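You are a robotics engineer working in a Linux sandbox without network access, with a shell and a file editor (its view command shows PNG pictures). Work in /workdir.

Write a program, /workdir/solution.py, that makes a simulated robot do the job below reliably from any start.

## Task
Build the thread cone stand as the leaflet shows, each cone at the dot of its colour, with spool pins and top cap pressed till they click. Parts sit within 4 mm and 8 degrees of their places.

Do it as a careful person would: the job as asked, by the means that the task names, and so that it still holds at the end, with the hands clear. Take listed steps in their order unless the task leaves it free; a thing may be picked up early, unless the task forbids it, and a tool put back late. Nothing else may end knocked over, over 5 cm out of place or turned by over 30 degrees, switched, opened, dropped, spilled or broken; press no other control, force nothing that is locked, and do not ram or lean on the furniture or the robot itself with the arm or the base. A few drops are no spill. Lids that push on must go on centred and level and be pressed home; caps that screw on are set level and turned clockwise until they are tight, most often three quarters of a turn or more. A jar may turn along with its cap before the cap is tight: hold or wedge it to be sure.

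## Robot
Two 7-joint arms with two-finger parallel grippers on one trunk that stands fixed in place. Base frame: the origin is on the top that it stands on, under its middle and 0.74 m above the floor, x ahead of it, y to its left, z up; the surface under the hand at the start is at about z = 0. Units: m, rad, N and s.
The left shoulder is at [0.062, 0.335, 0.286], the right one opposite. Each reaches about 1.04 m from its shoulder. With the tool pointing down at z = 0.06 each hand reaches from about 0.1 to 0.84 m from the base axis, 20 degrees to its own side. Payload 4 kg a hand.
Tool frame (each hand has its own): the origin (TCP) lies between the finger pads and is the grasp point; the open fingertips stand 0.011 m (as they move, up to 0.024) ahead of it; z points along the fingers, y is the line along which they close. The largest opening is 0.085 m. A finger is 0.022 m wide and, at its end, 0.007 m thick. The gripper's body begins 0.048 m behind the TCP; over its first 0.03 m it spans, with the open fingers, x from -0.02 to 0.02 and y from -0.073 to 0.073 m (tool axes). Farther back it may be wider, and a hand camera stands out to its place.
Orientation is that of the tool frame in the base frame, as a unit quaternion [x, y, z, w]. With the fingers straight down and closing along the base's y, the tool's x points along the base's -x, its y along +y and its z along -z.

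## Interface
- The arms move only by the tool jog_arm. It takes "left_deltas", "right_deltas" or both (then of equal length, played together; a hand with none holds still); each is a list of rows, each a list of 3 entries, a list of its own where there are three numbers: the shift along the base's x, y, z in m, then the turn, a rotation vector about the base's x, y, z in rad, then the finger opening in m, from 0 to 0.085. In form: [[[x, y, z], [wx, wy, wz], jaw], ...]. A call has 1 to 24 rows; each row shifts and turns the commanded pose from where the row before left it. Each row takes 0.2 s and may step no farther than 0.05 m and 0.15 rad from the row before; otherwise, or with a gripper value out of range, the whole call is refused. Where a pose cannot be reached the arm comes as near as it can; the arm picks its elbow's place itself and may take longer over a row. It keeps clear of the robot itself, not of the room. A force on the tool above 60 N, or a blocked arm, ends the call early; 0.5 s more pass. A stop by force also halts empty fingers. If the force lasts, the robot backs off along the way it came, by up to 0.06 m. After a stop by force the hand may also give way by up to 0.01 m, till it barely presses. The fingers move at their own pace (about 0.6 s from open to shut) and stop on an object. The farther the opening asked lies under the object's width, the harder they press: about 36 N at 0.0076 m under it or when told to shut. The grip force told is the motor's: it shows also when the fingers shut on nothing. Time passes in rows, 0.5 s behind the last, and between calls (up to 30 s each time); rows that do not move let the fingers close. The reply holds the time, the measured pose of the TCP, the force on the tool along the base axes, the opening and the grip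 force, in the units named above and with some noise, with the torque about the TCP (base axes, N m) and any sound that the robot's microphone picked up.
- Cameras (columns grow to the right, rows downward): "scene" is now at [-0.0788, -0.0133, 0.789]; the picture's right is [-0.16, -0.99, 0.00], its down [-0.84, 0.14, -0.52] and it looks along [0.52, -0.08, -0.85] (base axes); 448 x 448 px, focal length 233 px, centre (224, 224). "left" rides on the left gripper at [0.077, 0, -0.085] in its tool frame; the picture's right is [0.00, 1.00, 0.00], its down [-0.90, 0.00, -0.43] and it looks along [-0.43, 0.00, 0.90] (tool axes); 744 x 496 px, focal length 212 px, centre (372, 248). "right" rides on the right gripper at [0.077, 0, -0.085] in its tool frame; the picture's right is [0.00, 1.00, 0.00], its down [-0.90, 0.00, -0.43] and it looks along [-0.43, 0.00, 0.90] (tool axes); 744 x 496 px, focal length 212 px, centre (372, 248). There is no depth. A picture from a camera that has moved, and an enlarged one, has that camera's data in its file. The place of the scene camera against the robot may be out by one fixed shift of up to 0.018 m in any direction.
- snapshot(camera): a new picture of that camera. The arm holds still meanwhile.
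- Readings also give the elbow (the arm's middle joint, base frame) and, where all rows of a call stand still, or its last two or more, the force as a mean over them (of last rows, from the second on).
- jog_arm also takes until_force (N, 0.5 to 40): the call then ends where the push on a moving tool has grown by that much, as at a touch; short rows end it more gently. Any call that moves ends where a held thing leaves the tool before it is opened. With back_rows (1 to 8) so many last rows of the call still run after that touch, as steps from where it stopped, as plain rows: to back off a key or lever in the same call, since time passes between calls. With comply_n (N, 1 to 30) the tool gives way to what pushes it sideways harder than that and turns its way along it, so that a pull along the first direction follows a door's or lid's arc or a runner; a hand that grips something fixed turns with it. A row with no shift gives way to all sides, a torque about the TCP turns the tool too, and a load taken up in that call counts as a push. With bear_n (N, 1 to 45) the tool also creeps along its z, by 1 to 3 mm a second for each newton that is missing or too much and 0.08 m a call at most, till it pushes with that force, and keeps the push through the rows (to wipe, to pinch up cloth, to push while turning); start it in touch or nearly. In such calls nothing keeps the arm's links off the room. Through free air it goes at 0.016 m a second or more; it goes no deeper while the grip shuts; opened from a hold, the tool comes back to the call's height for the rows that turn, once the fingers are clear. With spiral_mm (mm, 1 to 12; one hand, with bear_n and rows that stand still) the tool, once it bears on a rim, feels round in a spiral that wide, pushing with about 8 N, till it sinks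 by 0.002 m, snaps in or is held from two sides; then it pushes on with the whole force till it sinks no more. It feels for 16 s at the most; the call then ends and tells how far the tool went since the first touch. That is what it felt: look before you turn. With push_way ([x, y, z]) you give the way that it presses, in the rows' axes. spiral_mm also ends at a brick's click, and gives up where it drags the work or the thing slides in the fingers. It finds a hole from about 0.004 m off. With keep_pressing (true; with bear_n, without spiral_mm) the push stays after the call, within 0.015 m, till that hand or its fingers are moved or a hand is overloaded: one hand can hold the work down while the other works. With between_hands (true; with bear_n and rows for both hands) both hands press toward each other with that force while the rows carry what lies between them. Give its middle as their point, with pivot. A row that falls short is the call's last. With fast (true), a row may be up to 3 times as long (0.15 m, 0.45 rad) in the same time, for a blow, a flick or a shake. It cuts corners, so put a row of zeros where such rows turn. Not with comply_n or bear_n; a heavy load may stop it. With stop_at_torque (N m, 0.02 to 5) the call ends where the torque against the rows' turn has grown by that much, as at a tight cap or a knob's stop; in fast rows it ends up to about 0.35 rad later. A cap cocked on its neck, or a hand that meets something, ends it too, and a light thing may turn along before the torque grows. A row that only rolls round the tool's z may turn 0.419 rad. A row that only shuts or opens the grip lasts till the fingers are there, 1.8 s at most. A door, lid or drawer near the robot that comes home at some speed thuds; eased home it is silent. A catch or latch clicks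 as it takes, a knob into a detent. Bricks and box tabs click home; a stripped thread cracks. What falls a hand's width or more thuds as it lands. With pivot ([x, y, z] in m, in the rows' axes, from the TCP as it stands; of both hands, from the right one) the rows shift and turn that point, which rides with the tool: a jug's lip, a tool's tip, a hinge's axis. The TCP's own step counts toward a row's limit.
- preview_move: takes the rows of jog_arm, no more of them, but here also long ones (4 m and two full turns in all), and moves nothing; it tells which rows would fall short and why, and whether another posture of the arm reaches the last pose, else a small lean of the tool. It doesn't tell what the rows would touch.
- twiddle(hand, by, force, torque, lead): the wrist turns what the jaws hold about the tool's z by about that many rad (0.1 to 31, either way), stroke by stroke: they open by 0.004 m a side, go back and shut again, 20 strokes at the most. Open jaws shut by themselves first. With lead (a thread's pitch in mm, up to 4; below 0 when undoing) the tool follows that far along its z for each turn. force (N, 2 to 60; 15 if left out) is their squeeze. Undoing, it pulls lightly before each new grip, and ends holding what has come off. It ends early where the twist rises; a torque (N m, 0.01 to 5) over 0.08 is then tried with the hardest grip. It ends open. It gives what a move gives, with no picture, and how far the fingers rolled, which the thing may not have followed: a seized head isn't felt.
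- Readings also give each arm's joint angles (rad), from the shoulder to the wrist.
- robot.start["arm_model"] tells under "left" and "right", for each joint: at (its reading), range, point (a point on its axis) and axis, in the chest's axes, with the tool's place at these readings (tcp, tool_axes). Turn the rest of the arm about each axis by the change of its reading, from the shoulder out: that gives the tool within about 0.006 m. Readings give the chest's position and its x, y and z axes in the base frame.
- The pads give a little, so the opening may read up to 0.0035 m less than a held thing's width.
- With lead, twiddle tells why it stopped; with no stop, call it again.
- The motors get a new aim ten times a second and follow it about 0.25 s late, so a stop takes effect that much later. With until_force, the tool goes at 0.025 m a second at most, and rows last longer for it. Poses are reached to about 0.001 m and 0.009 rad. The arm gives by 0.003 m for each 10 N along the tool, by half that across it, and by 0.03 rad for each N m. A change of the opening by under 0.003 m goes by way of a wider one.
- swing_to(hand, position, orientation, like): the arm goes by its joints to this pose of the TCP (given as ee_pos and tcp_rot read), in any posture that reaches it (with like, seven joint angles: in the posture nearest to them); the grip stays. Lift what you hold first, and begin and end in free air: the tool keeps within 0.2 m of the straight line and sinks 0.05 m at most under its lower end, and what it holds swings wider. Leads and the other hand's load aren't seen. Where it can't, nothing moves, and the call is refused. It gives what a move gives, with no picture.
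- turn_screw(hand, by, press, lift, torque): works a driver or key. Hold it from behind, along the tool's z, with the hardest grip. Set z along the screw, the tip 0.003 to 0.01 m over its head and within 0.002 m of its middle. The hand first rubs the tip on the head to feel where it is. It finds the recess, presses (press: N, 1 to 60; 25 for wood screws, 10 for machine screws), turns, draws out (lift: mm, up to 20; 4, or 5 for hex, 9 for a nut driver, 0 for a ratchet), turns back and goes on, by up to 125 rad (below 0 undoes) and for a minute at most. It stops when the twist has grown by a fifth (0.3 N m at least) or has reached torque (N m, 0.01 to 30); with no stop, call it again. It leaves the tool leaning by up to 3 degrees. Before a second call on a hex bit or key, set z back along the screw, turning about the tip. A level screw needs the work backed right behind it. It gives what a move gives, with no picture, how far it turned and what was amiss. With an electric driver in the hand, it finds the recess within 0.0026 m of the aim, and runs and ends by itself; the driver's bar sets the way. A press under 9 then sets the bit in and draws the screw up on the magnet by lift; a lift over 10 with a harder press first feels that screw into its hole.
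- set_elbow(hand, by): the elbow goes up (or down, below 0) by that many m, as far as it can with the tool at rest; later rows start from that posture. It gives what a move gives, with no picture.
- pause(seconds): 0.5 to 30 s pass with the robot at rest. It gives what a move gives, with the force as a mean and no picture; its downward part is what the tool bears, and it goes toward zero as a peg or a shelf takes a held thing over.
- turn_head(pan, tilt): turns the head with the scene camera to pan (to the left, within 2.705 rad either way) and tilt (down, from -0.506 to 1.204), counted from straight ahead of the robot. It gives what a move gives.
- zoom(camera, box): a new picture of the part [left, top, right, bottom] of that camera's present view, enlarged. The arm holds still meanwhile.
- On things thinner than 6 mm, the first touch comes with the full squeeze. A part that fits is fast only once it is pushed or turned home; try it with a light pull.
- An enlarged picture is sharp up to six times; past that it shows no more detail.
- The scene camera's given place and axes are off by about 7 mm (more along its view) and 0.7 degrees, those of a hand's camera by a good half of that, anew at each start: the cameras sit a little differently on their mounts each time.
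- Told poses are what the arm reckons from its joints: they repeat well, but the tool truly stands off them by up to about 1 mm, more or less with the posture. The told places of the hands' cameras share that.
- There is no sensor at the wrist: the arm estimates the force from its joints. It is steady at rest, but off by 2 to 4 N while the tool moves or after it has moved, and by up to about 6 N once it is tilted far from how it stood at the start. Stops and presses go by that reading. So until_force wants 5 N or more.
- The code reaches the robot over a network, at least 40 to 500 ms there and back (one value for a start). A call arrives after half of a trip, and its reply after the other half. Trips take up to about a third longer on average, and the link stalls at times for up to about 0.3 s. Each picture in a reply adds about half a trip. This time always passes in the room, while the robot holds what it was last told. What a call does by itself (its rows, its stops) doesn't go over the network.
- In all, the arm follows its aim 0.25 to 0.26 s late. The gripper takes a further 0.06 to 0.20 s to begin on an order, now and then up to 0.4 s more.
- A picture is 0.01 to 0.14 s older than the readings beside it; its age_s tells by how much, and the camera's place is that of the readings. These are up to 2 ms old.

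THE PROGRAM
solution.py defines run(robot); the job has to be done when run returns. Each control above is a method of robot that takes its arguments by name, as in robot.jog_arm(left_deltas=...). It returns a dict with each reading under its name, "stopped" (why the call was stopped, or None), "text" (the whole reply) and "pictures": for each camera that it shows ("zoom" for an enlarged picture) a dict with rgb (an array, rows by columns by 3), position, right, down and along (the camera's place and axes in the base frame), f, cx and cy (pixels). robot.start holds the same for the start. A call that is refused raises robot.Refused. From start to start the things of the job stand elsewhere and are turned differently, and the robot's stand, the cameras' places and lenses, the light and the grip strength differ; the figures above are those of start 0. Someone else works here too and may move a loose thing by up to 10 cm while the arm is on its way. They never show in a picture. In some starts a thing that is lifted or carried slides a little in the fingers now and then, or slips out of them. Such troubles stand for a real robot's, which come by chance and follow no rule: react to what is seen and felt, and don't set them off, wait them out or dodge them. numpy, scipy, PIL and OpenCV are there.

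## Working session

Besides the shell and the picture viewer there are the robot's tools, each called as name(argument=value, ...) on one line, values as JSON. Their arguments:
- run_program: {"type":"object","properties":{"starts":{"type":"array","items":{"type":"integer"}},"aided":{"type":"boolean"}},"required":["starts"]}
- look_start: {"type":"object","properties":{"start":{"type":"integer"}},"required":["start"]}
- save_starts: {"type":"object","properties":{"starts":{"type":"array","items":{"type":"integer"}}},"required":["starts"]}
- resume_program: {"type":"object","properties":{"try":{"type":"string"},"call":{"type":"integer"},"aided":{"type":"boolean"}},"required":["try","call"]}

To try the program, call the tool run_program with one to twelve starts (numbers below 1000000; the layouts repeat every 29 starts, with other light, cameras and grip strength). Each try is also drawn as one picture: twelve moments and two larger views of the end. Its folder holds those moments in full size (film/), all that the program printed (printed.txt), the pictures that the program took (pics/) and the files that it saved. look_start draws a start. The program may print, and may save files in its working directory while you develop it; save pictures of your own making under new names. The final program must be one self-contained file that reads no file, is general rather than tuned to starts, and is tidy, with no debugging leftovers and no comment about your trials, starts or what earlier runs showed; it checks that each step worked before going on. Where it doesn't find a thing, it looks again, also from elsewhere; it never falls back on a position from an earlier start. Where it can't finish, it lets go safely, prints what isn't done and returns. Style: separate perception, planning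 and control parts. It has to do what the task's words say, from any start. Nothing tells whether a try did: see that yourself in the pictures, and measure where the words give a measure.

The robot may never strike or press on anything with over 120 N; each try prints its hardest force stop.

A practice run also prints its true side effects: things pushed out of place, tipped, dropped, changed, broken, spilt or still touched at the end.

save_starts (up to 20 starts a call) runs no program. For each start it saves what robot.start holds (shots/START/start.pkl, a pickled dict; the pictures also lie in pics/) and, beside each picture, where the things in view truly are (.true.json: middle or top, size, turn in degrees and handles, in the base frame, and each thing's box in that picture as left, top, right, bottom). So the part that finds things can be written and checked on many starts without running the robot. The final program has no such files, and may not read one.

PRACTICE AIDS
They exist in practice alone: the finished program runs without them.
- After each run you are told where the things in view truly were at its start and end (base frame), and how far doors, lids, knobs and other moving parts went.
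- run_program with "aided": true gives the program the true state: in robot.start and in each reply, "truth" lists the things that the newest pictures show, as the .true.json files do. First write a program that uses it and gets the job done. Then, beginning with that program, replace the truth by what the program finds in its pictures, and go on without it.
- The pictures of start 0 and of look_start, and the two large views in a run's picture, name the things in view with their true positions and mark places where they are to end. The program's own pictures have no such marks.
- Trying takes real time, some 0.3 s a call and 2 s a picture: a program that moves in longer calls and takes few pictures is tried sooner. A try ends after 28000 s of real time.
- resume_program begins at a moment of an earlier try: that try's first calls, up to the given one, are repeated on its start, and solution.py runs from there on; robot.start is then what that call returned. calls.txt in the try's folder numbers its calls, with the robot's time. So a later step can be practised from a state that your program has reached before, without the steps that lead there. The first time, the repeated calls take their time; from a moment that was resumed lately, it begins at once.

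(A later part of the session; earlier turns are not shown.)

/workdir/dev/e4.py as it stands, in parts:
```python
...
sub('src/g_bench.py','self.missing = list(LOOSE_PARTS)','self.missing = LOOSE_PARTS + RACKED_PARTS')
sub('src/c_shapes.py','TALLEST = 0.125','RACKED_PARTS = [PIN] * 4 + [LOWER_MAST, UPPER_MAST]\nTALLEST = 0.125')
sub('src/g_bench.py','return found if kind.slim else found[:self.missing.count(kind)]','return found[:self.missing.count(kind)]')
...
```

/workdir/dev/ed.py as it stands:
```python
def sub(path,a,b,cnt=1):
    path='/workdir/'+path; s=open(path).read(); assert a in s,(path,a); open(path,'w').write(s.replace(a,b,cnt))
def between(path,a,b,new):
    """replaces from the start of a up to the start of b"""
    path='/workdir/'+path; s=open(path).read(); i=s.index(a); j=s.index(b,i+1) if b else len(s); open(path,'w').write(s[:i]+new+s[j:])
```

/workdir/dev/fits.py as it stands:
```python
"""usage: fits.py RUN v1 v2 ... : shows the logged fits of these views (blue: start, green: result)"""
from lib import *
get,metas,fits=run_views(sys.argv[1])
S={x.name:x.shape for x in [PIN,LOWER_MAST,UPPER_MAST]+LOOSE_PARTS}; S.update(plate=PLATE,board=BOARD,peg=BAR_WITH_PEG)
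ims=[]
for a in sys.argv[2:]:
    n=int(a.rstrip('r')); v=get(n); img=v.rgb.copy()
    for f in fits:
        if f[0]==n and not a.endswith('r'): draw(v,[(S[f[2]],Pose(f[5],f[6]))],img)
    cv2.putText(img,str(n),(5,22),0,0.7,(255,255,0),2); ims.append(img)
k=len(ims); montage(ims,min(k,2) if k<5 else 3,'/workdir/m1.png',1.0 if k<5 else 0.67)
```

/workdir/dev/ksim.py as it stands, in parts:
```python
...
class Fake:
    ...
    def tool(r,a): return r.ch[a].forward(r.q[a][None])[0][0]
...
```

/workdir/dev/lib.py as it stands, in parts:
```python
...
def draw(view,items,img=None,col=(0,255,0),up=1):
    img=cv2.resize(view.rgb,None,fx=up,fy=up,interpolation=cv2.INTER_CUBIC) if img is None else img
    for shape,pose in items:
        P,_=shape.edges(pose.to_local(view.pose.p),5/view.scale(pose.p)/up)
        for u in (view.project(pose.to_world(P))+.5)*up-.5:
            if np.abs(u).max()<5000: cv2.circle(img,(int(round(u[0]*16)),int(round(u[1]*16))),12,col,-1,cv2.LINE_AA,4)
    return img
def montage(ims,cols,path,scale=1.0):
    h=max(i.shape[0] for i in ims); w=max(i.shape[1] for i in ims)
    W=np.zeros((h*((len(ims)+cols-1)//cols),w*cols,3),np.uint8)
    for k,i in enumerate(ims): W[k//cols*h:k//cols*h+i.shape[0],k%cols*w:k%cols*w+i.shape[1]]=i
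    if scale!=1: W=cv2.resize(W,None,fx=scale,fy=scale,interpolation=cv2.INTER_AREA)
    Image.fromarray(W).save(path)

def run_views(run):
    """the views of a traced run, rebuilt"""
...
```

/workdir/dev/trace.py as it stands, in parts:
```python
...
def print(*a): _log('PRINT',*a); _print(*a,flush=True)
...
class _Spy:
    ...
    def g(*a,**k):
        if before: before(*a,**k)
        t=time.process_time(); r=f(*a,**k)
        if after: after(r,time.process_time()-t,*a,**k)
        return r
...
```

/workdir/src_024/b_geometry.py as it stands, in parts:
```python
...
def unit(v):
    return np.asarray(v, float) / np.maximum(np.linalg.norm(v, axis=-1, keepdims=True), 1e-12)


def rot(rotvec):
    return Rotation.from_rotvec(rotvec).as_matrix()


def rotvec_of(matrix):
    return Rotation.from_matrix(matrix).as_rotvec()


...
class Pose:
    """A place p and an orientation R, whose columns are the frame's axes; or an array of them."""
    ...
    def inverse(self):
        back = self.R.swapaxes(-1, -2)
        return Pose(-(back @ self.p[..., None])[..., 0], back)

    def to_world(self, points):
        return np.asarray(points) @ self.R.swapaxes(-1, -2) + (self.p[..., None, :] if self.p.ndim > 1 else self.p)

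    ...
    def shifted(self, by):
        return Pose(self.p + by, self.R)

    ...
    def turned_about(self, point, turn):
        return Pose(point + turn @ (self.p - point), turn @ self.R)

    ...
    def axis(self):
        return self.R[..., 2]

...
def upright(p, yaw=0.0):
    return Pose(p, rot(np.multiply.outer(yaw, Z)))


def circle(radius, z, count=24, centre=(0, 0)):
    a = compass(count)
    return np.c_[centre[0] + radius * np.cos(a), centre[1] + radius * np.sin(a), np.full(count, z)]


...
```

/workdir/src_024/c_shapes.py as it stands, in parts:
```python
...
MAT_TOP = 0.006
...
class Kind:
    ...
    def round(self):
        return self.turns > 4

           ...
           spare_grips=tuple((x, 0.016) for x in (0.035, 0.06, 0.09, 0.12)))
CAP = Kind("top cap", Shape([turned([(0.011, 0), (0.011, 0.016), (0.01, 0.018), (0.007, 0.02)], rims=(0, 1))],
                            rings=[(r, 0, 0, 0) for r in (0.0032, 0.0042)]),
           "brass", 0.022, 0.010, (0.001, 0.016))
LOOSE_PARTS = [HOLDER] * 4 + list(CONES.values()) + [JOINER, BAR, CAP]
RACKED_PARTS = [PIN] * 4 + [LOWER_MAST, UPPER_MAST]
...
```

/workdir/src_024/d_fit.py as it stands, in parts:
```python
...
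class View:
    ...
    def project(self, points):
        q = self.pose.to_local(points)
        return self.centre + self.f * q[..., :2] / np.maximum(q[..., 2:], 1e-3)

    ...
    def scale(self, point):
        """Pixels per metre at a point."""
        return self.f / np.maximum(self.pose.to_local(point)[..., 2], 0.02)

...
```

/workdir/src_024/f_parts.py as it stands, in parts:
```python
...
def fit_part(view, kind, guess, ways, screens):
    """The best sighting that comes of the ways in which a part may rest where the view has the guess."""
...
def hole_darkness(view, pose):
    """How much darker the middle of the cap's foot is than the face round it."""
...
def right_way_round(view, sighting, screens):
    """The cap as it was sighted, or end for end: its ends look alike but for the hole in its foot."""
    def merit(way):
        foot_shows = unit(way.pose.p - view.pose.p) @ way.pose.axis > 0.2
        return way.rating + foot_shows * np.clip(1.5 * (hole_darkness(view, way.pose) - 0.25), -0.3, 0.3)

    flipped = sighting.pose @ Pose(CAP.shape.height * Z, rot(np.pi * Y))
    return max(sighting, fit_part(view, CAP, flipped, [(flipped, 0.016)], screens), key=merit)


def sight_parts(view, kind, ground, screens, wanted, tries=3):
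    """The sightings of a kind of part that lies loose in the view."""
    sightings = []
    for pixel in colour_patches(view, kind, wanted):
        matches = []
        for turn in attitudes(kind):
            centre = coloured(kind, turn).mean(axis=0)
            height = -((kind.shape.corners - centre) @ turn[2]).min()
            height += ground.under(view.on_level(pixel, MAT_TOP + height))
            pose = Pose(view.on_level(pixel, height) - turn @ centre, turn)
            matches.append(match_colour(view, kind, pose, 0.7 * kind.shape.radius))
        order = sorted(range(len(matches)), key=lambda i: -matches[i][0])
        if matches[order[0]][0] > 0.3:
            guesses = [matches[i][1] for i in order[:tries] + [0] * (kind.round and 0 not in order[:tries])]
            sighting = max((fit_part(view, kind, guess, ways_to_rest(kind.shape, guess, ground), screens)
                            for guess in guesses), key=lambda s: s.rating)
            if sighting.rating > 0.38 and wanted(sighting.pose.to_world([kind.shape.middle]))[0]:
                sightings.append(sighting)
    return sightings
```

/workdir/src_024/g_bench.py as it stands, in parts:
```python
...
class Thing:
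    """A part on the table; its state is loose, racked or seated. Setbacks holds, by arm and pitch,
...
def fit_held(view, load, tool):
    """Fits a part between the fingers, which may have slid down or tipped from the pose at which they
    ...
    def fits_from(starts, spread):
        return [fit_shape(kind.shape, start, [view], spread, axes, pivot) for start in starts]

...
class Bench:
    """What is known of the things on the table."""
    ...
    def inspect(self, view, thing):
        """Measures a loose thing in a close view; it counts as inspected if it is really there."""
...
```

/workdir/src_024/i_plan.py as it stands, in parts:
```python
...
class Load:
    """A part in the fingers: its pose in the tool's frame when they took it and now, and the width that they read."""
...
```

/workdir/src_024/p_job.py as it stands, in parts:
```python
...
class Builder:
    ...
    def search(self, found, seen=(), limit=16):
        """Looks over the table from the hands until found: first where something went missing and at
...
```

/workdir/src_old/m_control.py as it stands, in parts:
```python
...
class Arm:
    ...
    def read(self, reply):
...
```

```bash
cd /workdir; awk '/STEP top cap/{p=1} p' runs/024_start37/log.txt | grep -E "choose|inspected|take|refit|sight_in|set_down|PRINT" | cut -c1-200 | head -40; cd dev; python3 fits.py 024_start37 147 149 150 151 153 154 166 178 180
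```

```text
[1052s c577]   choose top cap(0.128,-0.337,0.011 T90 r0.82) NO WAYS
[1079s c587]   inspected v145 top cap(0.129,-0.335,0.010 T179 r0.77) cpu 0.2
[1079s c587]   choose top cap(0.129,-0.335,0.010 T179 r0.77) insp right cost 12.1 pitch -135 tooltilt 46 open 0.042 hold [16.2  0.  -6.2] STAGE cpu 1.8
[1087s c591]    fit refit top cap v147 d [-1.6 -0.4 -0.4] rot [-0.  -0.1 -0. ] sup 0.61 shown 1.00
[1096s c595]   take True width 0.022 q [ 0.1  0.8  0.1  2.3 -0.1  0.9  0.1]
[1096s c595]   set_down right
[1116s c604]   choose top cap(0.410,0.130,0.017 T90 r1.00)  right cost 2.5 pitch 24 tooltilt 66 open 0.042 hold [-14.8   0.   28.6]  cpu 0.8
[1122s c608]   inspected v150 top cap(0.415,0.132,0.017 T89 r0.59) cpu 0.3
[1122s c608]   choose top cap(0.415,0.132,0.017 T89 r0.59) insp right cost 3.3 pitch 35 tooltilt 54 open 0.042 hold [-13.2   0.   28.8]  cpu 1.0
[1130s c612]    fit refit top cap v152 d [ 0.2  0.4 -0.2] rot [-0.  -0.   1.1] sup 0.44 shown 1.00
[1139s c616]   take True width 0.0217 q [ 0.2  1.2 -0.5  1.1 -0.4  1.2  2.1]
[1144s c619]    fit sight_in peg v153 d [-0.3 -1.8  0. ] rot [-0.2  0.1 -0. ] sup 0.68 shown 0.35
[1250s c676] PRINT Trouble: the top cap did not go in.
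[1256s c682]    fit sight_in peg v164 d [-0.5 -1.6  0. ] rot [-0.2  0.  -0.2] sup 0.71 shown 0.53
[1362s c739]   set_down right
[1379s c750] PRINT Trouble: the top cap did not go in.
[1383s c753]   choose top cap(0.290,0.150,0.016 T0 r1.00)  right cost 0.5 pitch 0 tooltilt 0 open 0.042 hold [ 0.   0.  30.7]  cpu 0.9
[1388s c757]   inspected v177 top cap(0.290,0.150,0.016 T180 r0.84) cpu 0.3
[1388s c757]   choose top cap(0.290,0.150,0.016 T180 r0.84) insp right cost 11.4 pitch -135 tooltilt 45 open 0.042 hold [16.2  0.  -6.2] STAGE cpu 2.0
[1396s c761]    fit refit top cap v179 d [ 0.5  0.  -0.3] rot [-0. -0. -0.] sup 0.66 shown 1.00
[1404s c765]   take True width 0.022 q [ 1.5  1.  -0.1  1.5  0.9  1.1  0.7]
[1404s c765]   set_down right
[1421s c773]   choose top cap(0.410,0.130,0.017 T90 r1.00)  right cost 2.5 pitch 24 tooltilt 66 open 0.042 hold [-14.8   0.   28.6]  cpu 0.8
[1427s c777]   inspected v182 top cap(0.412,0.131,0.017 T90 r0.66) cpu 0.2
[1427s c777]   choose top cap(0.412,0.131,0.017 T90 r0.66) insp right cost 2.4 pitch 24 tooltilt 66 open 0.042 hold [-14.8   0.   28.6]  cpu 0.9
[1435s c782]    fit refit top cap v184 d [-0.1 -0.1 -0.4] rot [ 0.   0.  -0.1] sup 0.52 shown 1.00
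[1444s c786]   take True width 0.0217 q [ 1.5  1.5  0.6  0.7  0.3  1.7 -2.1]
[1449s c789]    fit sight_in peg v185 d [-0.6 -0.8  0. ] rot [ 0.2 -0.  -0. ] sup 0.68 shown 0.41
[1468s c799]    fit refit guide bar v187 d [-1.2 -1.   0.3] rot [-0.  -0.  -0.2] sup 0.83 shown 0.48
[1468s c799]    fit refit yellow cone v187 d [-0.2 -1.  -0.2] rot [-0.3  0.   0. ] sup 0.81 shown 0.27
[1468s c799]    fit refit yellow cone v187 d [-0.7  0.4 -0.3] rot [-0.2 -0.   0. ] sup 0.71 shown 0.50
[1468s c799]    fit refit yellow cone v187 d [-0.9  1.1 -0.3] rot [0.1 0.  0. ] sup 0.83 shown 0.56
[1468s c799]    fit refit top cap v187 d [-0.  -0.4 -0.8] rot [-0. -0. -0.] sup 0.82 shown 1.00
[1468s c799]    fit refit yellow cone v187 d [ 0.1  1.6 -0.2] rot [0.2 0.1 0. ] sup 0.90 shown 0.15
[1483s c807] PRINT The stand is built.
```

View /workdir/m1.png

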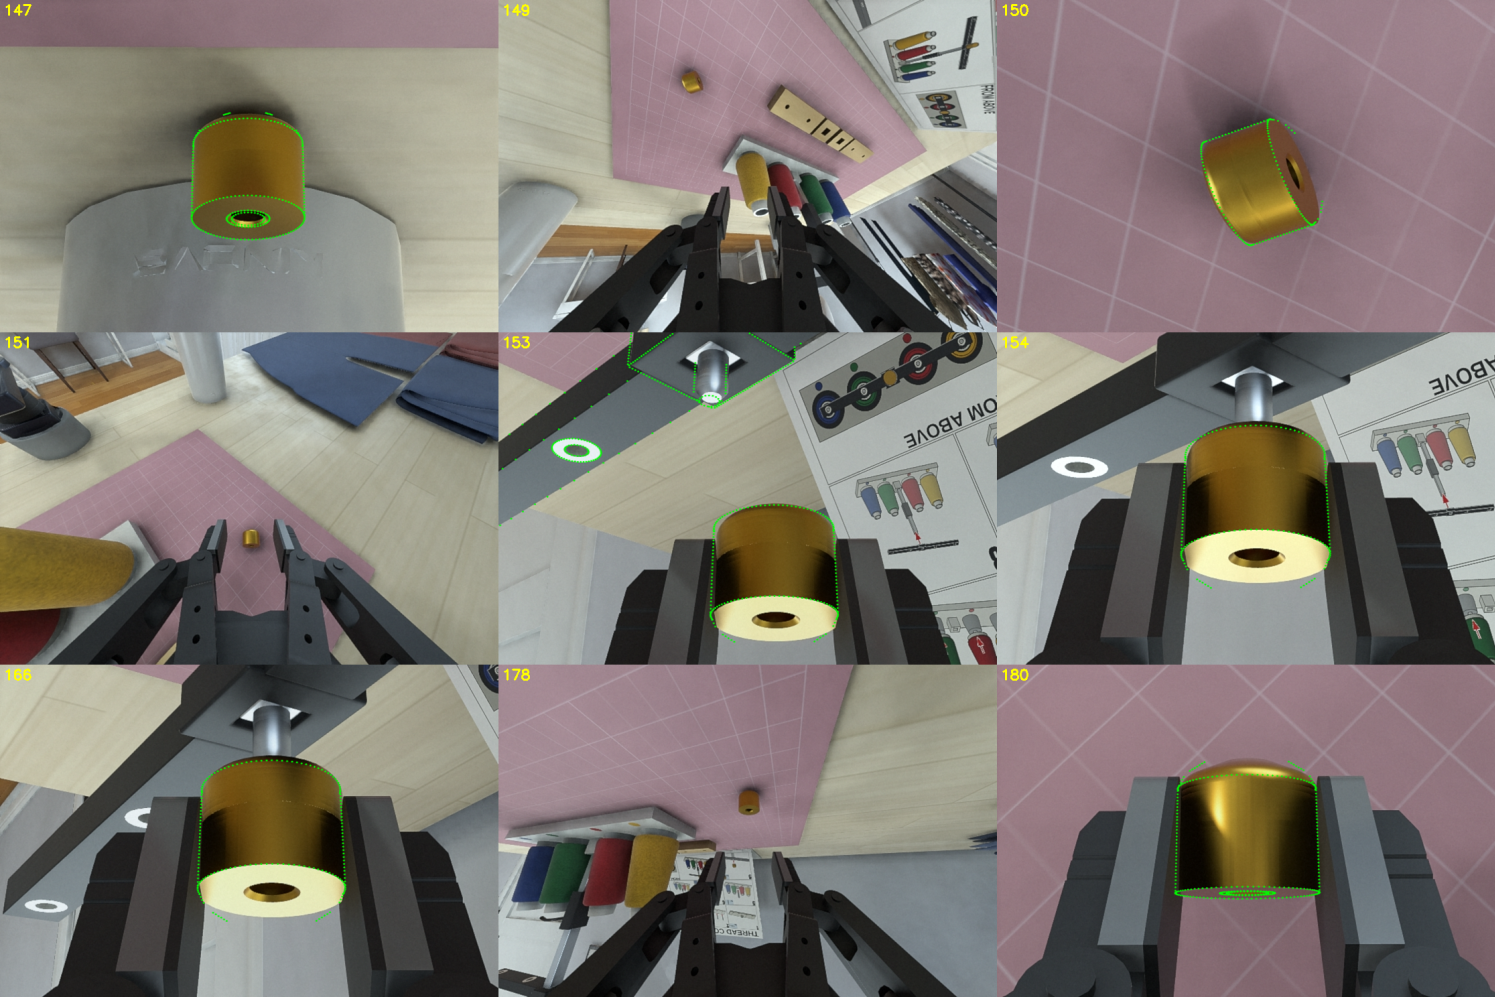

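```bash
cd /workdir/dev; cat > caps3.py <<'EOF'
exec(open('/workdir/dev/lib.py').read())
import glob
rows=[]
for r in sorted(glob.glob('/workdir/runs/02[014]_*/trace.pkl')):
    r=r.split('/')[3]; g,m,f=run_views(r)
    for x in f:
        if x[1] in('inspect','refit') and x[2]=='top cap' and x[7]>0.42 and x[5][2]<0.05: rows.append((r,x[0],x[1],x[5],x[6]))
pickle.dump(rows,open('/workdir/dev/caps3.pkl','wb')); print(len(rows))
for r,n,why,p,R in rows:
    P=Pose(p,R)
    if not 0.8<P.tilt<2.3: continue
    v=run_views(r)[0](n); F=P@Pose(0.02*Z,rot(np.pi*Y)); F2=F.shifted(-0.004*P.axis*[1,1,0])
    both=[fit_part(v,CAP,Q,[(Q,0.016)],[]) for Q in (P,F,F2)]
    print(r[:3],r[9:],n,why[:3],*[f'r{s.rating:.2f} f{unit(s.pose.p-v.pose.p)@s.pose.axis:5.2f} d{hole_darkness(v,s.pose):5.2f} |' for s in both])
EOF
timeout 500 python3 caps3.py; grep -n "tone" ../src/*.py
```

```text
68
021 0 107 ins r0.76 f-0.51 d-0.56 | r0.73 f 0.47 d 0.85 | r0.73 f 0.47 d 0.85 |
021 0 111 ins r0.75 f-0.71 d-0.17 | r0.72 f 0.67 d 0.70 | r0.72 f 0.67 d 0.70 |
021 0 115 ins r0.65 f-0.25 d-0.25 | r0.71 f 0.22 d 0.47 | r0.72 f 0.22 d 0.48 |
021 0 119 ins r0.65 f-0.24 d-0.25 | r0.71 f 0.21 d 0.36 | r0.71 f 0.21 d 0.37 |
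021 0 127 ins r0.76 f-0.70 d-0.12 | r0.73 f 0.66 d 0.74 | r0.73 f 0.66 d 0.74 |
021 0 135 ins r0.75 f-0.70 d-0.12 | r0.72 f 0.66 d 0.73 | r0.72 f 0.66 d 0.73 |
021 0 147 ins r0.62 f-0.27 d-0.37 | r0.69 f 0.23 d 0.70 | r0.69 f 0.23 d 0.69 |
024 0 110 ins r0.72 f 0.67 d 0.72 | r0.75 f-0.70 d-0.13 | r0.75 f-0.70 d-0.12 |
024 0 112 ref r0.74 f 0.83 d 0.44 | r0.79 f-0.86 d-0.01 | r0.79 f-0.86 d-0.01 |
024 0 115 ins r0.66 f-0.00 d 0.00 | r0.60 f-0.10 d-0.05 | r0.42 f-0.08 d-0.03 |
024 0 119 ins r0.60 f-0.03 d-0.01 | r0.54 f-0.02 d-0.40 | r0.53 f-0.02 d-0.39 |
024 0 121 ref r0.81 f-0.79 d-0.21 | r0.70 f 0.75 d-0.02 | r0.71 f 0.75 d-0.02 |
024 0 124 ins r0.57 f-0.27 d-0.09 | r0.49 f 0.24 d 0.06 | r0.55 f 0.20 d 0.03 |
024 0 126 ref r0.73 f-0.86 d 0.03 | r0.66 f 0.83 d-0.04 | r0.66 f 0.83 d-0.04 |
024 37 150 ins r0.61 f-0.31 d-0.12 | r0.64 f 0.27 d 0.71 | r0.64 f 0.27 d 0.71 |
024 37 152 ref r0.53 f-0.30 d-0.14 | r0.57 f 0.26 d 0.87 | r0.51 f 0.23 d 0.12 |
024 37 182 ins r0.65 f 0.18 d 0.22 | r0.58 f-0.24 d-0.08 | r0.58 f-0.25 d-0.08 |
024 37 184 ref r0.63 f-0.37 d-0.76 | r0.42 f 0.27 d-0.15 | r0.57 f 0.30 d-0.05 |
024 8 113 ins r0.63 f-0.00 d-0.08 | r0.54 f-0.08 d-0.32 | r0.54 f-0.08 d-0.32 |
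024 8 115 ref r0.70 f-0.86 d 0.04 | r0.61 f 0.83 d-0.05 | r0.61 f 0.83 d-0.05 |
../src/d_fit.py:17:        self.tone = np.log(cv2.GaussianBlur(self.rgb.astype(np.float32), (0, 0), 0.8) + 25)
../src/d_fit.py:87:        profile = np.mean([cv2.remap(view.tone, (line + side * tangent[:, None]).astype(np.float32), None,
../src/e_colour.py:17:    tone = np.log((cv2.GaussianBlur(view.rgb.astype(np.float32), (0, 0), 0.8) + 4) / reference)
../src/e_colour.py:18:    light, red, blue = tone.mean(axis=2), tone[..., 0] - tone[..., 1], tone[..., 2] - tone[..., 1]
../src/f_parts.py:131:    def tones(radii):
../src/f_parts.py:133:        return cv2.remap(view.tone.mean(axis=2), pixels[None].astype(np.float32), None, cv2.INTER_LINEAR)
../src/f_parts.py:135:    return np.percentile(tones((0.0065, 0.008)), 25) - np.percentile(tones((0.0008, 0.0016, 0.0024)), 25)
```

```bash
cd /workdir/dev; python3 - <<'EOF'
from ed import *
between('src/f_parts.py','''    flipped = sighting.pose @ Pose(CAP''','''def sight_parts(''','''    ways = [sighting]
    for _ in range(3):
        flipped = ways[-1].pose @ Pose(CAP.shape.height * Z, rot(np.pi * Y))
        ways.append(fit_part(view, CAP, flipped, [(flipped, 0.016)], screens))
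    return max(ways, key=merit)


''')
sub('src/c_shapes.py',"[(0.011, 0), (0.011, 0.016), (0.01, 0.018), (0.007, 0.02)], rims=(0, 1))],","[(0.011, 0), (0.011, 0.016), (0.0092, 0.0182), (0.004, 0.02)], rims=(0, 1))],")
EOF
cat > caps4.py <<'EOF'
exec(open('/workdir/dev/lib.py').read())
import re
rows=pickle.load(open('/workdir/dev/caps3.pkl','rb')); ims=[]
for r,n,why,p,R in rows:
    if why!='inspect': continue
    L=open(f'/workdir/runs/{r}/log.txt').read()
    m=re.search(r'board \[([^\]]*)\] (\S+)',L); board=upright(np.array(m.group(1).split(),float),float(m.group(2)))
    b=Bench(board,board@Pose([0,-0.025,MAT_TOP])); P=Pose(p,R); t=Thing(CAP,P); b.things.append(t)
    v=run_views(r)[0](n); b.inspect(v,t)
    odd=0.5<P.tilt or 0.5<t.pose.tilt
    print(f'{r[:3]}/{r[9:]}/{n} T{np.degrees(t.pose.tilt):.0f} r{t.rating:.2f}',('FLIP' if t.pose.axis@P.axis<0 else ''),end=' | ')
    if odd:
        c=t.middle; u=v.project(c).astype(int); h=int(v.scale(c)*0.02)
        im=draw(v,[t.body],up=2)[max(2*(u[1]-h),0):2*(u[1]+h),max(2*(u[0]-h),0):2*(u[0]+h)]; ims.append(cv2.resize(im,(230,230),interpolation=cv2.INTER_AREA))
montage(ims,6,'/workdir/m1.png')
EOF
OMP_NUM_THREADS=1 timeout 550 python3 caps4.py
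```

```text
020/1/123 T0 r0.59  | 020/10/108 T0 r0.72  | 020/4/107 T0 r0.69  | 020/5/112 T0 r0.69  | 020/6/115 T0 r0.60  | 020/7/236 T0 r0.62  | 020/8/107 T179 r0.76 FLIP | 020/9/108 T0 r0.75  | 021/0/107 T95 r0.75 FLIP | 021/0/111 T95 r0.73 FLIP | 021/0/115 T95 r0.73 FLIP | 021/0/119 T76 r0.69 FLIP | 021/0/127 T95 r0.74 FLIP | 021/0/135 T95 r0.73 FLIP | 021/0/147 T95 r0.70 FLIP | 021/11/117 T0 r0.73  | 021/13/111 T0 r0.72  | 021/14/116 T0 r0.66  | 021/17/79 T0 r0.66  | 021/17/133 T0 r0.73  | 021/3/111 T0 r0.64  | 021/8/107 T179 r0.76 FLIP | 021/9/107 T0 r0.74  | 024/0/110 T95 r0.73  | 024/0/115 T90 r0.68 FLIP | 024/0/119 T91 r0.64  | 024/0/124 T90 r0.59  | 024/11/115 T0 r0.74  | 024/18/166 T0 r0.73  | 024/19/120 T0 r0.64  | 024/37/145 T179 r0.77  | 024/37/150 T95 r0.67 FLIP | 024/37/177 T180 r0.84  | 024/37/182 T90 r0.67  | 024/40/149 T0 r0.72  | 024/7/112 T0 r0.69  | 024/8/108 T179 r0.76  | 024/8/113 T92 r0.65  | 
```

View /workdir/m1.png

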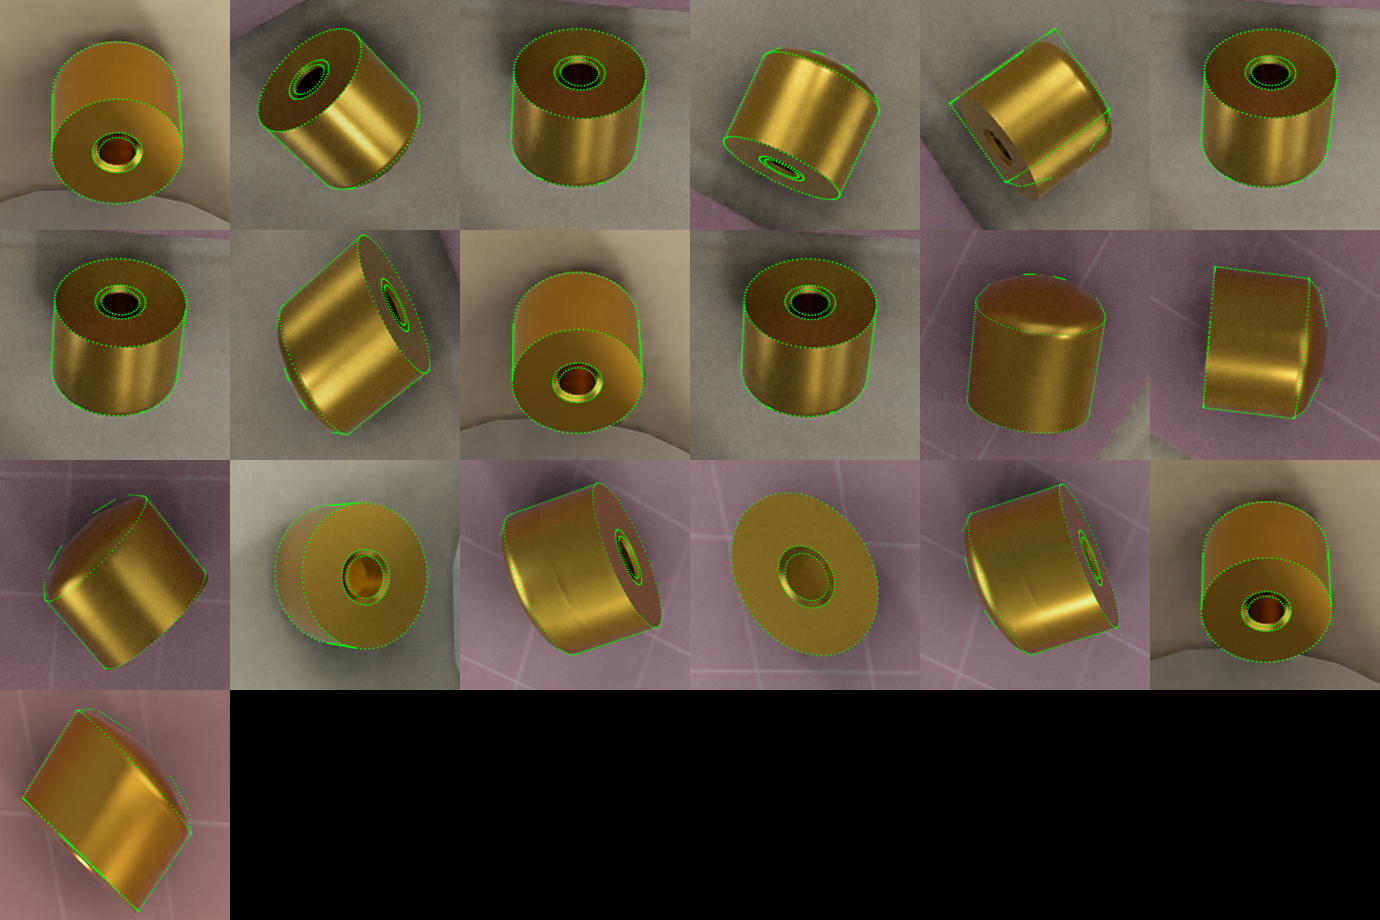

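```bash
cd /workdir/dev; cat > caps5.py <<'EOF'
exec(open('/workdir/dev/lib.py').read())
rows=pickle.load(open('/workdir/dev/caps3.pkl','rb'))
for r,n,why,p,R in rows:
    P=Pose(p,R)
    if why!='inspect' or 0.8<P.tilt<2.3: continue
    v=run_views(r)[0](n); F=P@Pose(0.02*Z,rot(np.pi*Y))
    both=[fit_part(v,CAP,Q,[(Q,0.016)],[]) for Q in ((P,F) if P.tilt<1 else (F,P))]
    print(r[:3],r[9:],n,f'up {both[0].rating:.2f} inv {both[1].rating:.2f} diff {both[1].rating-both[0].rating:5.2f} f{unit(both[1].pose.p-v.pose.p)@both[1].pose.axis:5.2f} d{hole_darkness(v,both[1].pose):5.2f}')
EOF
OMP_NUM_THREADS=1 timeout 550 python3 caps5.py; python3 fits.py 024_start37 80 81 82 83 93 97 
```

```text
020 1 123 up 0.58 inv 0.47 diff -0.11 f 0.95 d 0.16
020 10 108 up 0.71 inv 0.56 diff -0.15 f 0.94 d-0.07
020 4 107 up 0.67 inv 0.48 diff -0.19 f 0.95 d 0.12
020 5 112 up 0.68 inv 0.55 diff -0.12 f 1.00 d-0.02
020 6 115 up 0.59 inv 0.45 diff -0.14 f 0.94 d 0.05
020 7 236 up 0.61 inv 0.45 diff -0.16 f 0.95 d 0.16
020 8 107 up 0.87 inv 0.76 diff -0.11 f 0.78 d 0.46
020 9 108 up 0.74 inv 0.58 diff -0.16 f 0.94 d 0.03
021 11 117 up 0.72 inv 0.55 diff -0.17 f 0.94 d 0.02
021 13 111 up 0.71 inv 0.56 diff -0.15 f 0.96 d-0.09
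021 14 116 up 0.65 inv 0.47 diff -0.19 f 0.94 d-0.00
021 17 79 up 0.65 inv 0.52 diff -0.12 f 0.95 d-0.03
021 17 133 up 0.71 inv 0.56 diff -0.15 f 1.00 d-0.02
021 3 111 up 0.63 inv 0.47 diff -0.16 f 0.95 d 0.04
021 8 107 up 0.87 inv 0.76 diff -0.11 f 0.78 d 0.43
021 9 107 up 0.73 inv 0.57 diff -0.16 f 0.95 d 0.03
024 11 115 up 0.73 inv 0.55 diff -0.18 f 0.94 d 0.02
024 18 166 up 0.72 inv 0.54 diff -0.19 f 0.94 d 0.01
024 19 120 up 0.63 inv 0.47 diff -0.17 f 0.94 d-0.03
024 37 145 up 0.85 inv 0.77 diff -0.08 f 0.94 d 0.31
024 37 177 up 0.90 inv 0.84 diff -0.07 f 1.00 d 0.34
024 40 149 up 0.71 inv 0.56 diff -0.15 f 0.94 d-0.00
024 7 112 up 0.68 inv 0.53 diff -0.14 f 1.00 d 0.12
024 8 108 up 0.88 inv 0.76 diff -0.11 f 0.79 d 0.44
```

View /workdir/m1.png

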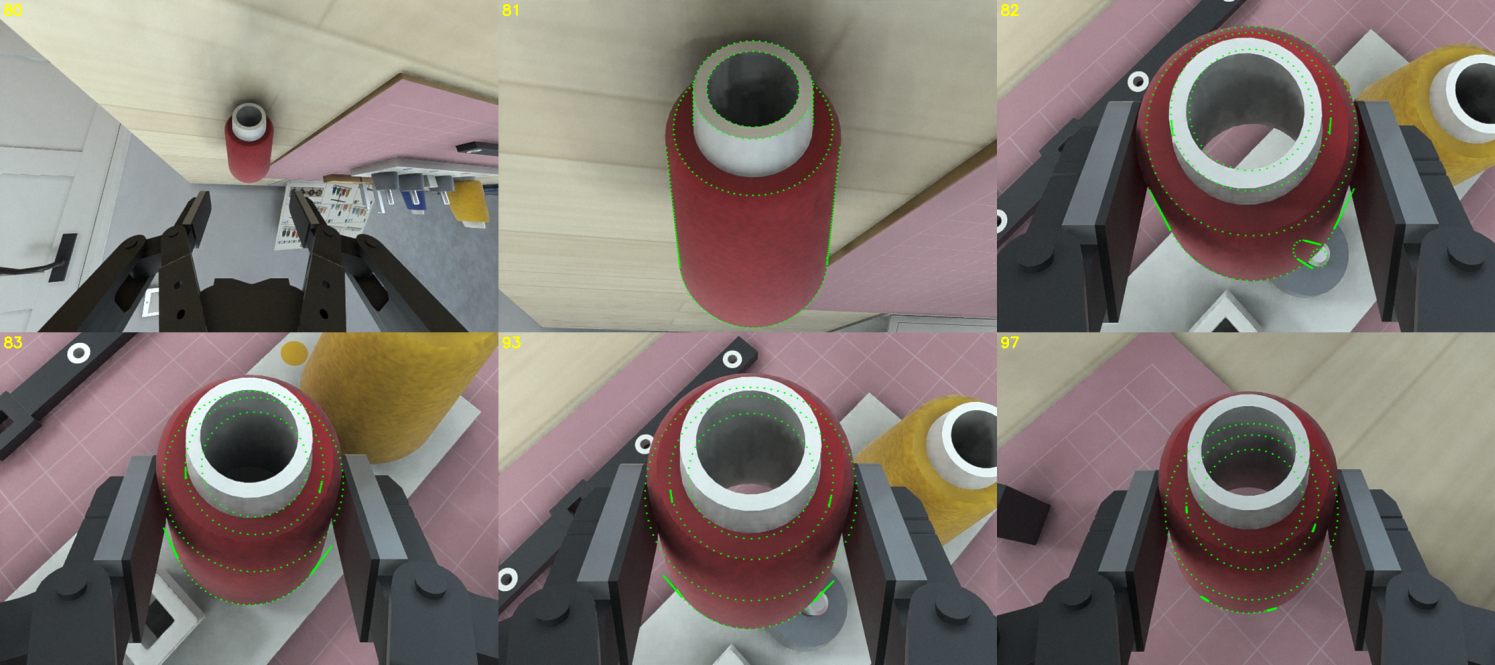

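```bash
cd /workdir/dev; sed -n 60,180p ../src/d_fit.py; cat > caps6.py <<'EOF'
exec(open('/workdir/dev/lib.py').read())
rows=pickle.load(open('/workdir/dev/caps3.pkl','rb')); out=[]
for r,n,why,p,R in rows:
    P=Pose(p,R); v=run_views(r)[0](n); F=P@Pose(0.02*Z,rot(np.pi*Y))
    for Q in (P,F):
        s=fit_part(v,CAP,Q,[(Q,0.016)],[]); f=unit(s.pose.p-v.pose.p)@s.pose.axis
        if f>0.15:
            def tones(radii):
                px=v.project(s.pose.to_world(np.concatenate([circle(r,0,12) for r in radii])))
                return cv2.remap(v.tone.mean(axis=2),px[None].astype(np.float32),None,cv2.INTER_LINEAR)
            face=tones((0.006,0.0075,0.009)); out.append((hole_darkness(v,s.pose),np.ptp(np.percentile(face,(10,90))),f,s.rating,r[:3]+'/'+r[9:]+'/'+str(n)))
for o in sorted(out,reverse=True)[:44]: print('d%.2f spread%.2f f%.2f r%.2f %s'%o)
print('others min spread',sorted(round(float(o[1]),2) for o in sorted(out,reverse=True)[44:]))
EOF
OMP_NUM_THREADS=1 timeout 550 python3 caps6.py
```

```text
    return free


class EdgeSearch:
    """The colour steps that one view has across the edges of a shape at an expected pose."""

    def __init__(self, view, shape, pose, pivot, reach, screens):
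        scale = view.scale(pose.to_world(shape.middle))
        local, along = shape.edges(pose.to_local(view.pose.p), max(6 / scale, shape.radius / 40))
        points, along = pose.to_world(local), along @ pose.R.T
        pixels = view.project(points)
        tangent = (view.project(points + 1e-4 * along) - pixels) / (1e-4 * scale)
        length = np.linalg.norm(tangent, axis=1)
        keep = view.shows(points, screens, 5) & (length > 0.12)
        self.total, self.scale = len(points), scale
        self.points, self.pixels = points[keep], pixels[keep]
        tangent = tangent[keep] / length[keep, None]
        self.normal = tangent[:, ::-1] * [1, -1]
        shifts = np.array([((view.project(self.points + 1e-5 * axis) - self.pixels) * self.normal).sum(axis=1)
                           for axis in np.eye(3)]).T / 1e-5
        self.jacobian = np.c_[shifts, np.cross(self.points - pivot, shifts)]
        self.half = int(np.clip(reach * scale, 4, 110)) + 3
        self.steps = self._steps(view, tangent) if keep.any() else np.zeros((0, 2 * self.half + 1))

    def _steps(self, view, tangent):
        offsets = np.arange(-self.half - 3, self.half + 4)
        line = self.pixels[:, None] + offsets[None, :, None] * self.normal[:, None]
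        profile = np.mean([cv2.remap(view.tone, (line + side * tangent[:, None]).astype(np.float32), None,
                                     cv2.INTER_LINEAR, borderMode=cv2.BORDER_REPLICATE)
                           for side in (-2, 0, 2)], axis=0)
        step = (profile[:, 4:-2] - profile[:, 2:-4] + 0.5 * (profile[:, 5:-1] - profile[:, 1:-5])) / 1.5
        grey = step.mean(axis=2, keepdims=True)
        return np.sqrt(grey[..., 0] ** 2 + 2 * ((step - grey) ** 2).sum(axis=2))

    def peaks(self):
        """For each edge point and whole offset: the strength (0 to 1) and true offset of a step."""
        before, here, after = self.steps[:, :-2], self.steps[:, 1:-1], self.steps[:, 2:]
        strength = np.where((here > before) & (here >= after), here ** 2 / (here ** 2 + 0.07 ** 2), 0)
        fraction = (after - before) / np.maximum(2 * (2 * here - before - after), 1e-9)
        return strength, np.arange(1 - self.half, self.half) + fraction.clip(-0.5, 0.5)


# A fitted pose; shown is the share of its edges in view, support the share of those that the
# pictures bear out.
Fit = namedtuple("Fit", "pose support shown")


def search_offset(searches, basis, rng):
    """The change of pose, in units of its prior, that brings most edges onto colour steps."""
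    best = np.zeros((1, basis.shape[1]))
    peaks = [s.peaks()[0].astype(np.float32) for s in searches]
    gains = [s.jacobian @ basis for s in searches]
    for spread, count, kept in ((1.0, 1500, 30), (0.3, 900, 15), (0.1, 600, 8), (0.04, 400, 1)):
        trials = best[rng.integers(len(best), size=count)] + spread * rng.normal(size=(count, best.shape[1]))
        trials = np.r_[best, trials]
        score = -0.004 * sum(map(len, peaks)) * (trials ** 2).sum(axis=1)
        for search, strength, gain in zip(searches, peaks, gains):
            width = max(1.2, 0.2 * spread * np.median(np.linalg.norm(gain, axis=1)))
            near = strength.copy()
            for k in range(1, min(int(2.5 * width) + 1, strength.shape[1])):
                weight = np.exp(-0.5 * (k / width) ** 2)
                near[:, k:] = np.maximum(near[:, k:], weight * strength[:, :-k])
                near[:, :-k] = np.maximum(near[:, :-k], weight * strength[:, k:])
            near = np.pad(near, ((0, 0), (1, 1)))
            index = np.rint(trials @ gain.T + search.half).astype(int).clip(0, near.shape[1] - 1)
            score += near[np.arange(len(near)), index].sum(axis=1)
        best = trials[np.argsort(-score)[:kept]]
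    return best[0]


def settle_offset(searches, basis, offset, noise):
    """Weighted least squares on the nearest colour steps; offset is the change made so far."""
    change = np.zeros_like(offset)
    peaks = [s.peaks() for s in searches]
    for width in (2.5, 1.5, 1.2):
        normal, rhs, held = np.eye(len(offset)), -offset.copy(), 0.0
        for search, (strength, place) in zip(searches, peaks):
            gain = search.jacobian @ basis
            blur = max(width, 0.00012 * width * search.scale)
            match = strength * np.exp(-0.5 * ((place - (gain @ change)[:, None]) / blur) ** 2)
            rows, nearest = np.arange(len(match)), match.argmax(axis=1)
            weight = match[rows, nearest] / (0.4 ** 2 + (noise * search.scale) ** 2) * min(1, 25 / len(rows))
            normal += gain.T @ (gain * weight[:, None])
            rhs += gain.T @ (weight * place[rows, nearest])
            held += match[rows, nearest].sum()
        change = np.linalg.solve(normal, rhs)
    return change, held


def fit_shape(shape, pose, views, spread, axes=np.eye(3), pivot=None, screens=(), noise=0.0001):
    """Fits a shape's edges to the views, starting from pose.

    spread is how far it may be off: three shifts along the axes, three turns about them through
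    the pivot. What has a spread of 0 is held fixed.
    """
    spread = np.asarray(spread, float)
    pivot = pose.to_world(shape.middle) if pivot is None else pivot
    basis = (np.kron(np.eye(2), axes) * spread)[:, spread > 0]
    offset = np.zeros(basis.shape[1])
    reach = 2.5 * max(spread[:3].max(), spread[3:].max() * shape.radius)
    rng = np.random.default_rng(0)

    def moved():
        change = basis @ offset
        return pose.turned_about(pivot, rot(change[3:])).shifted(change[:3]), pivot + change[:3]

    for stage in range(5):
        searches = [EdgeSearch(v, shape, *moved(), reach if stage == 0 else 0.001, screens) for v in views]
        total = sum(s.total for s in searches)
        searches = [s for s in searches if len(s.points) >= 6]
        if not searches:
            return Fit(pose, 0.0, 0.0)
        if stage == 0:
            offset = search_offset(searches, basis, rng)
        else:
            change, held = settle_offset(searches, basis, offset, noise)
            offset = offset + change
    count = sum(len(s.points) for s in searches)
    return Fit(moved()[0], held / count, count / total)


d1.10 spread0.07 f0.47 r0.73 024/37/179
d0.99 spread0.11 f0.38 r0.74 024/37/147
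d0.96 spread0.07 f0.40 r0.74 024/8/110
d0.95 spread0.13 f0.49 r0.74 021/8/109
d0.89 spread0.13 f0.50 r0.74 020/8/109
d0.85 spread0.14 f0.48 r0.75 021/0/107
d0.74 spread0.16 f0.66 r0.74 021/0/127
d0.73 spread0.16 f0.66 r0.73 021/0/135
d0.72 spread0.18 f0.67 r0.73 024/0/110
d0.71 spread0.02 f0.27 r0.65 024/37/150
d0.70 spread0.16 f0.67 r0.73 021/0/111
d0.67 spread0.07 f0.23 r0.69 021/0/147
d0.46 spread0.30 f0.78 r0.76 020/8/107
d0.44 spread0.21 f0.83 r0.74 024/0/112
d0.44 spread0.26 f0.79 r0.76 024/8/108
d0.44 spread0.08 f0.22 r0.72 021/0/115
d0.43 spread0.29 f0.78 r0.76 021/8/107
d0.35 spread0.07 f0.21 r0.72 021/0/119
d0.34 spread0.03 f1.00 r0.84 024/37/177
d0.31 spread0.24 f0.94 r0.77 024/37/145
d0.30 spread0.75 f0.91 r0.52 020/4/109
d0.25 spread0.47 f0.50 r0.42 024/19/122
d0.23 spread0.65 f0.90 r0.51 020/1/125
d0.22 spread0.59 f0.89 r0.50 020/7/238
d0.22 spread0.04 f0.18 r0.66 024/37/182
d0.18 spread0.69 f0.89 r0.52 020/6/117
d0.18 spread0.62 f0.91 r0.56 020/5/114
d0.17 spread0.77 f0.83 r0.56 021/17/135
d0.16 spread0.53 f0.95 r0.45 020/7/236
d0.16 spread0.64 f0.95 r0.47 020/1/123
d0.16 spread0.50 f0.72 r0.40 021/14/118
d0.15 spread0.48 f0.63 r0.42 020/9/110
d0.13 spread0.67 f0.62 r0.41 021/11/119
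d0.13 spread0.54 f0.90 r0.52 024/7/114
d0.13 spread0.50 f0.91 r0.56 021/13/113
d0.12 spread0.48 f0.62 r0.42 021/9/109
d0.12 spread0.49 f0.95 r0.48 020/4/107
d0.12 spread0.54 f0.90 r0.54 024/40/151
d0.12 spread0.52 f1.00 r0.53 024/7/112
d0.05 spread0.60 f0.94 r0.45 020/6/115
d0.05 spread0.04 f0.22 r0.54 024/37/152
d0.04 spread0.63 f0.95 r0.47 021/3/111
d0.03 spread0.30 f0.94 r0.58 020/9/108
d0.03 spread0.31 f0.95 r0.57 021/9/107
others min spread [0.3, 0.3, 0.3, 0.31, 0.31, 0.31, 0.39, 0.5, 0.54, 0.56, 0.59, 0.62, 0.64, 0.65, 0.65, 0.66, 0.7, 0.73, 0.77, 0.78, 0.82]
```

```bash
cd /workdir/dev; python3 - <<'EOF'
from ed import *
between('src/f_parts.py','''def hole_darkness(view, pose):''','''    ways = [sighting]''','''def hole_evidence(view, pose):
    """How much the cap's foot looks like a flat face with a dark hole; above 0 where it does."""
    def tones(radii):
        pixels = view.project(pose.to_world(np.concatenate([circle(r, 0, 12) for r in radii])))
        return cv2.remap(view.tone.mean(axis=2), pixels[None].astype(np.float32), None, cv2.INTER_LINEAR)

    low, face, high = np.percentile(tones((0.006, 0.0075, 0.009)), (10, 25, 90))
    return face - np.percentile(tones((0.0008, 0.0016, 0.0024)), 25) - 0.5 * (high - low) - 0.07


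def right_way_round(view, sighting, screens):
    """The cap as it was sighted, or end for end: its ends look alike but for the hole in its foot."""
    def merit(way):
        foot_shows = unit(way.pose.p - view.pose.p) @ way.pose.axis > 0.15
        return way.rating + foot_shows * np.clip(2 * hole_evidence(view, way.pose), -0.3, 0.3)

''')
EOF
(OMP_NUM_THREADS=1 timeout 550 python3 caps4.py > k/a.txt &)
cat > held2.py <<'EOF'
exec(open('/workdir/dev/lib.py').read())
import time
KINDS={k.name:k for k in LOOSE_PARTS+RACKED_PARTS}; ims=[]
for spec in sys.argv[1:]:
    r,ns=spec.split(':'); g,m,f=run_views(r)
    for n in map(int,ns.split(',')):
        x=next(x for x in f if x[0]==n and x[1]=='held'); v=g(n); p,R,w,q=v.meta['arms'][v.meta['cam']]; tool=Pose(p,R)
        taken=tool.inverse()@Pose(x[3],x[4]); load=Load(KINDS[x[2]],taken,taken,w); t=time.process_time()
        fit=fit_held(v,load,tool)
        print(r,n,'w',w,'was %.2f now %.2f'%(x[7],fit.support),'d',((fit.pose.p-x[3])@R*1000).round(1),'rot',(rotvec_of(fit.pose.R@x[4].T)@R*57.3).round(1),'cpu %.1f'%(time.process_time()-t))
        ims.append(draw(v,[(load.kind.shape,fit.pose)]))
montage(ims,3,'/workdir/m2.png',0.66)
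EOF
python3 - <<'EOF'
from ed import *
between('src/g_bench.py','''    slid = pose.shifted(np.outer(np.arange(0, 0.026''','''    def merit(fit):''','''    room = kind.shape.height - kind.grip + 0.012
    fits = fits_from(pose.shifted(np.outer(np.arange(0, room, 0.002), down)), [0.0007, 0.0005, 0.0012, 0.004, 0.012, 0.006])
    fits += fits_from([pose, pose.shifted(0.01 * down)], [0.002, 0.0005, 0.004, 0.004, 0.08, 0.02])
    if max(fit.support for fit in fits) < 0.5:
        leans = [rot(side * kind.slope * unit(np.cross(closing, pose.axis))) for side in (0, 1, -1)]
        fits += fits_from([pose.turned_about(pivot, rot(tip * closing) @ lean).shifted(slide * down)
                           for lean in leans[:3 if kind.slope else 1] for tip in np.linspace(-0.3, 0.3, 7)
                           for slide in np.arange(-0.008, room, 0.008)], [0.002, 0.001, 0.003, 0.025, 0.04, 0.02])

''')
EOF
OMP_NUM_THREADS=1 timeout 550 python3 held2.py 024_start37:82,83,93,97 024_start19:78,81,85 024_start40:99,106; cat k/a.txt
```

```text
024_start37 82 w 0.0456 was 0.37 now 0.88 d [-2.3  1.7  1.6] rot [-1.  -2.9 -1. ] cpu 6.2
024_start37 83 w 0.0443 was 0.25 now 0.37 d [ 5.7 -0.7 -3.7] rot [ 0.  -2.7  0. ] cpu 5.9
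024_start37 93 w 0.0443 was 0.23 now 0.39 d [ -8.1  -6.9 -12.1] rot [  1.9 -12.8   2.8] cpu 6.0
024_start37 97 w 0.0443 was 0.22 now 0.40 d [ 6.  -0.5 -3. ] rot [-0.1 -2.4 -0.1] cpu 5.3
024_start19 78 w 0.0432 was 0.26 now 0.38 d [-1.5 -2.4  3.4] rot [ 0.5 -0.9  0.4] cpu 5.9
024_start19 81 w 0.0432 was 0.28 now 0.34 d [-0.7 -2.6  2.5] rot [ 0.6 -0.7  0.5] cpu 6.2
024_start19 85 w 0.0432 was 0.31 now 0.57 d [-7.3 -4.8 -5.1] rot [ 0.9 -9.7  1.7] cpu 6.3
024_start40 99 w 0.0255 was 0.38 now 0.88 d [ 1.  -0.1 35.3] rot [0.3 0.2 0. ] cpu 0.7
024_start40 106 w 0.0255 was 0.31 now 0.79 d [ 1.7 -0.6 34.8] rot [0.3 0.7 0. ] cpu 0.7
020/1/123 T0 r0.59  | 020/10/108 T0 r0.72  | 020/4/107 T0 r0.69  | 020/5/112 T0 r0.69  | 020/6/115 T0 r0.60  | 020/7/236 T0 r0.62  | 020/8/107 T179 r0.76 FLIP | 020/9/108 T0 r0.75  | 021/0/107 T95 r0.75 FLIP | 021/0/111 T95 r0.73 FLIP | 021/0/115 T95 r0.73 FLIP | 021/0/119 T76 r0.69 FLIP | 021/0/127 T95 r0.74 FLIP | 021/0/135 T95 r0.73 FLIP | 021/0/147 T95 r0.70 FLIP | 021/11/117 T0 r0.73  | 021/13/111 T0 r0.72  | 021/14/116 T0 r0.66  | 021/17/79 T0 r0.66  | 021/17/133 T0 r0.73  | 021/3/111 T0 r0.64  | 021/8/107 T179 r0.76 FLIP | 021/9/107 T0 r0.74  | 024/0/110 T95 r0.73  | 024/0/115 T90 r0.68 FLIP | 024/0/119 T91 r0.64  | 024/0/124 T90 r0.59  | 024/11/115 T0 r0.74  | 024/18/166 T0 r0.73  | 024/19/120 T0 r0.64  | 024/37/145 T179 r0.77  | 024/37/150 T95 r0.67 FLIP | 024/37/177 T180 r0.84  | 024/37/182 T90 r0.67  | 024/40/149 T0 r0.72  | 024/7/112 T0 r0.69  | 024/8/108 T179 r0.76  | 024/8/113 T92 r0.65  | 
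```

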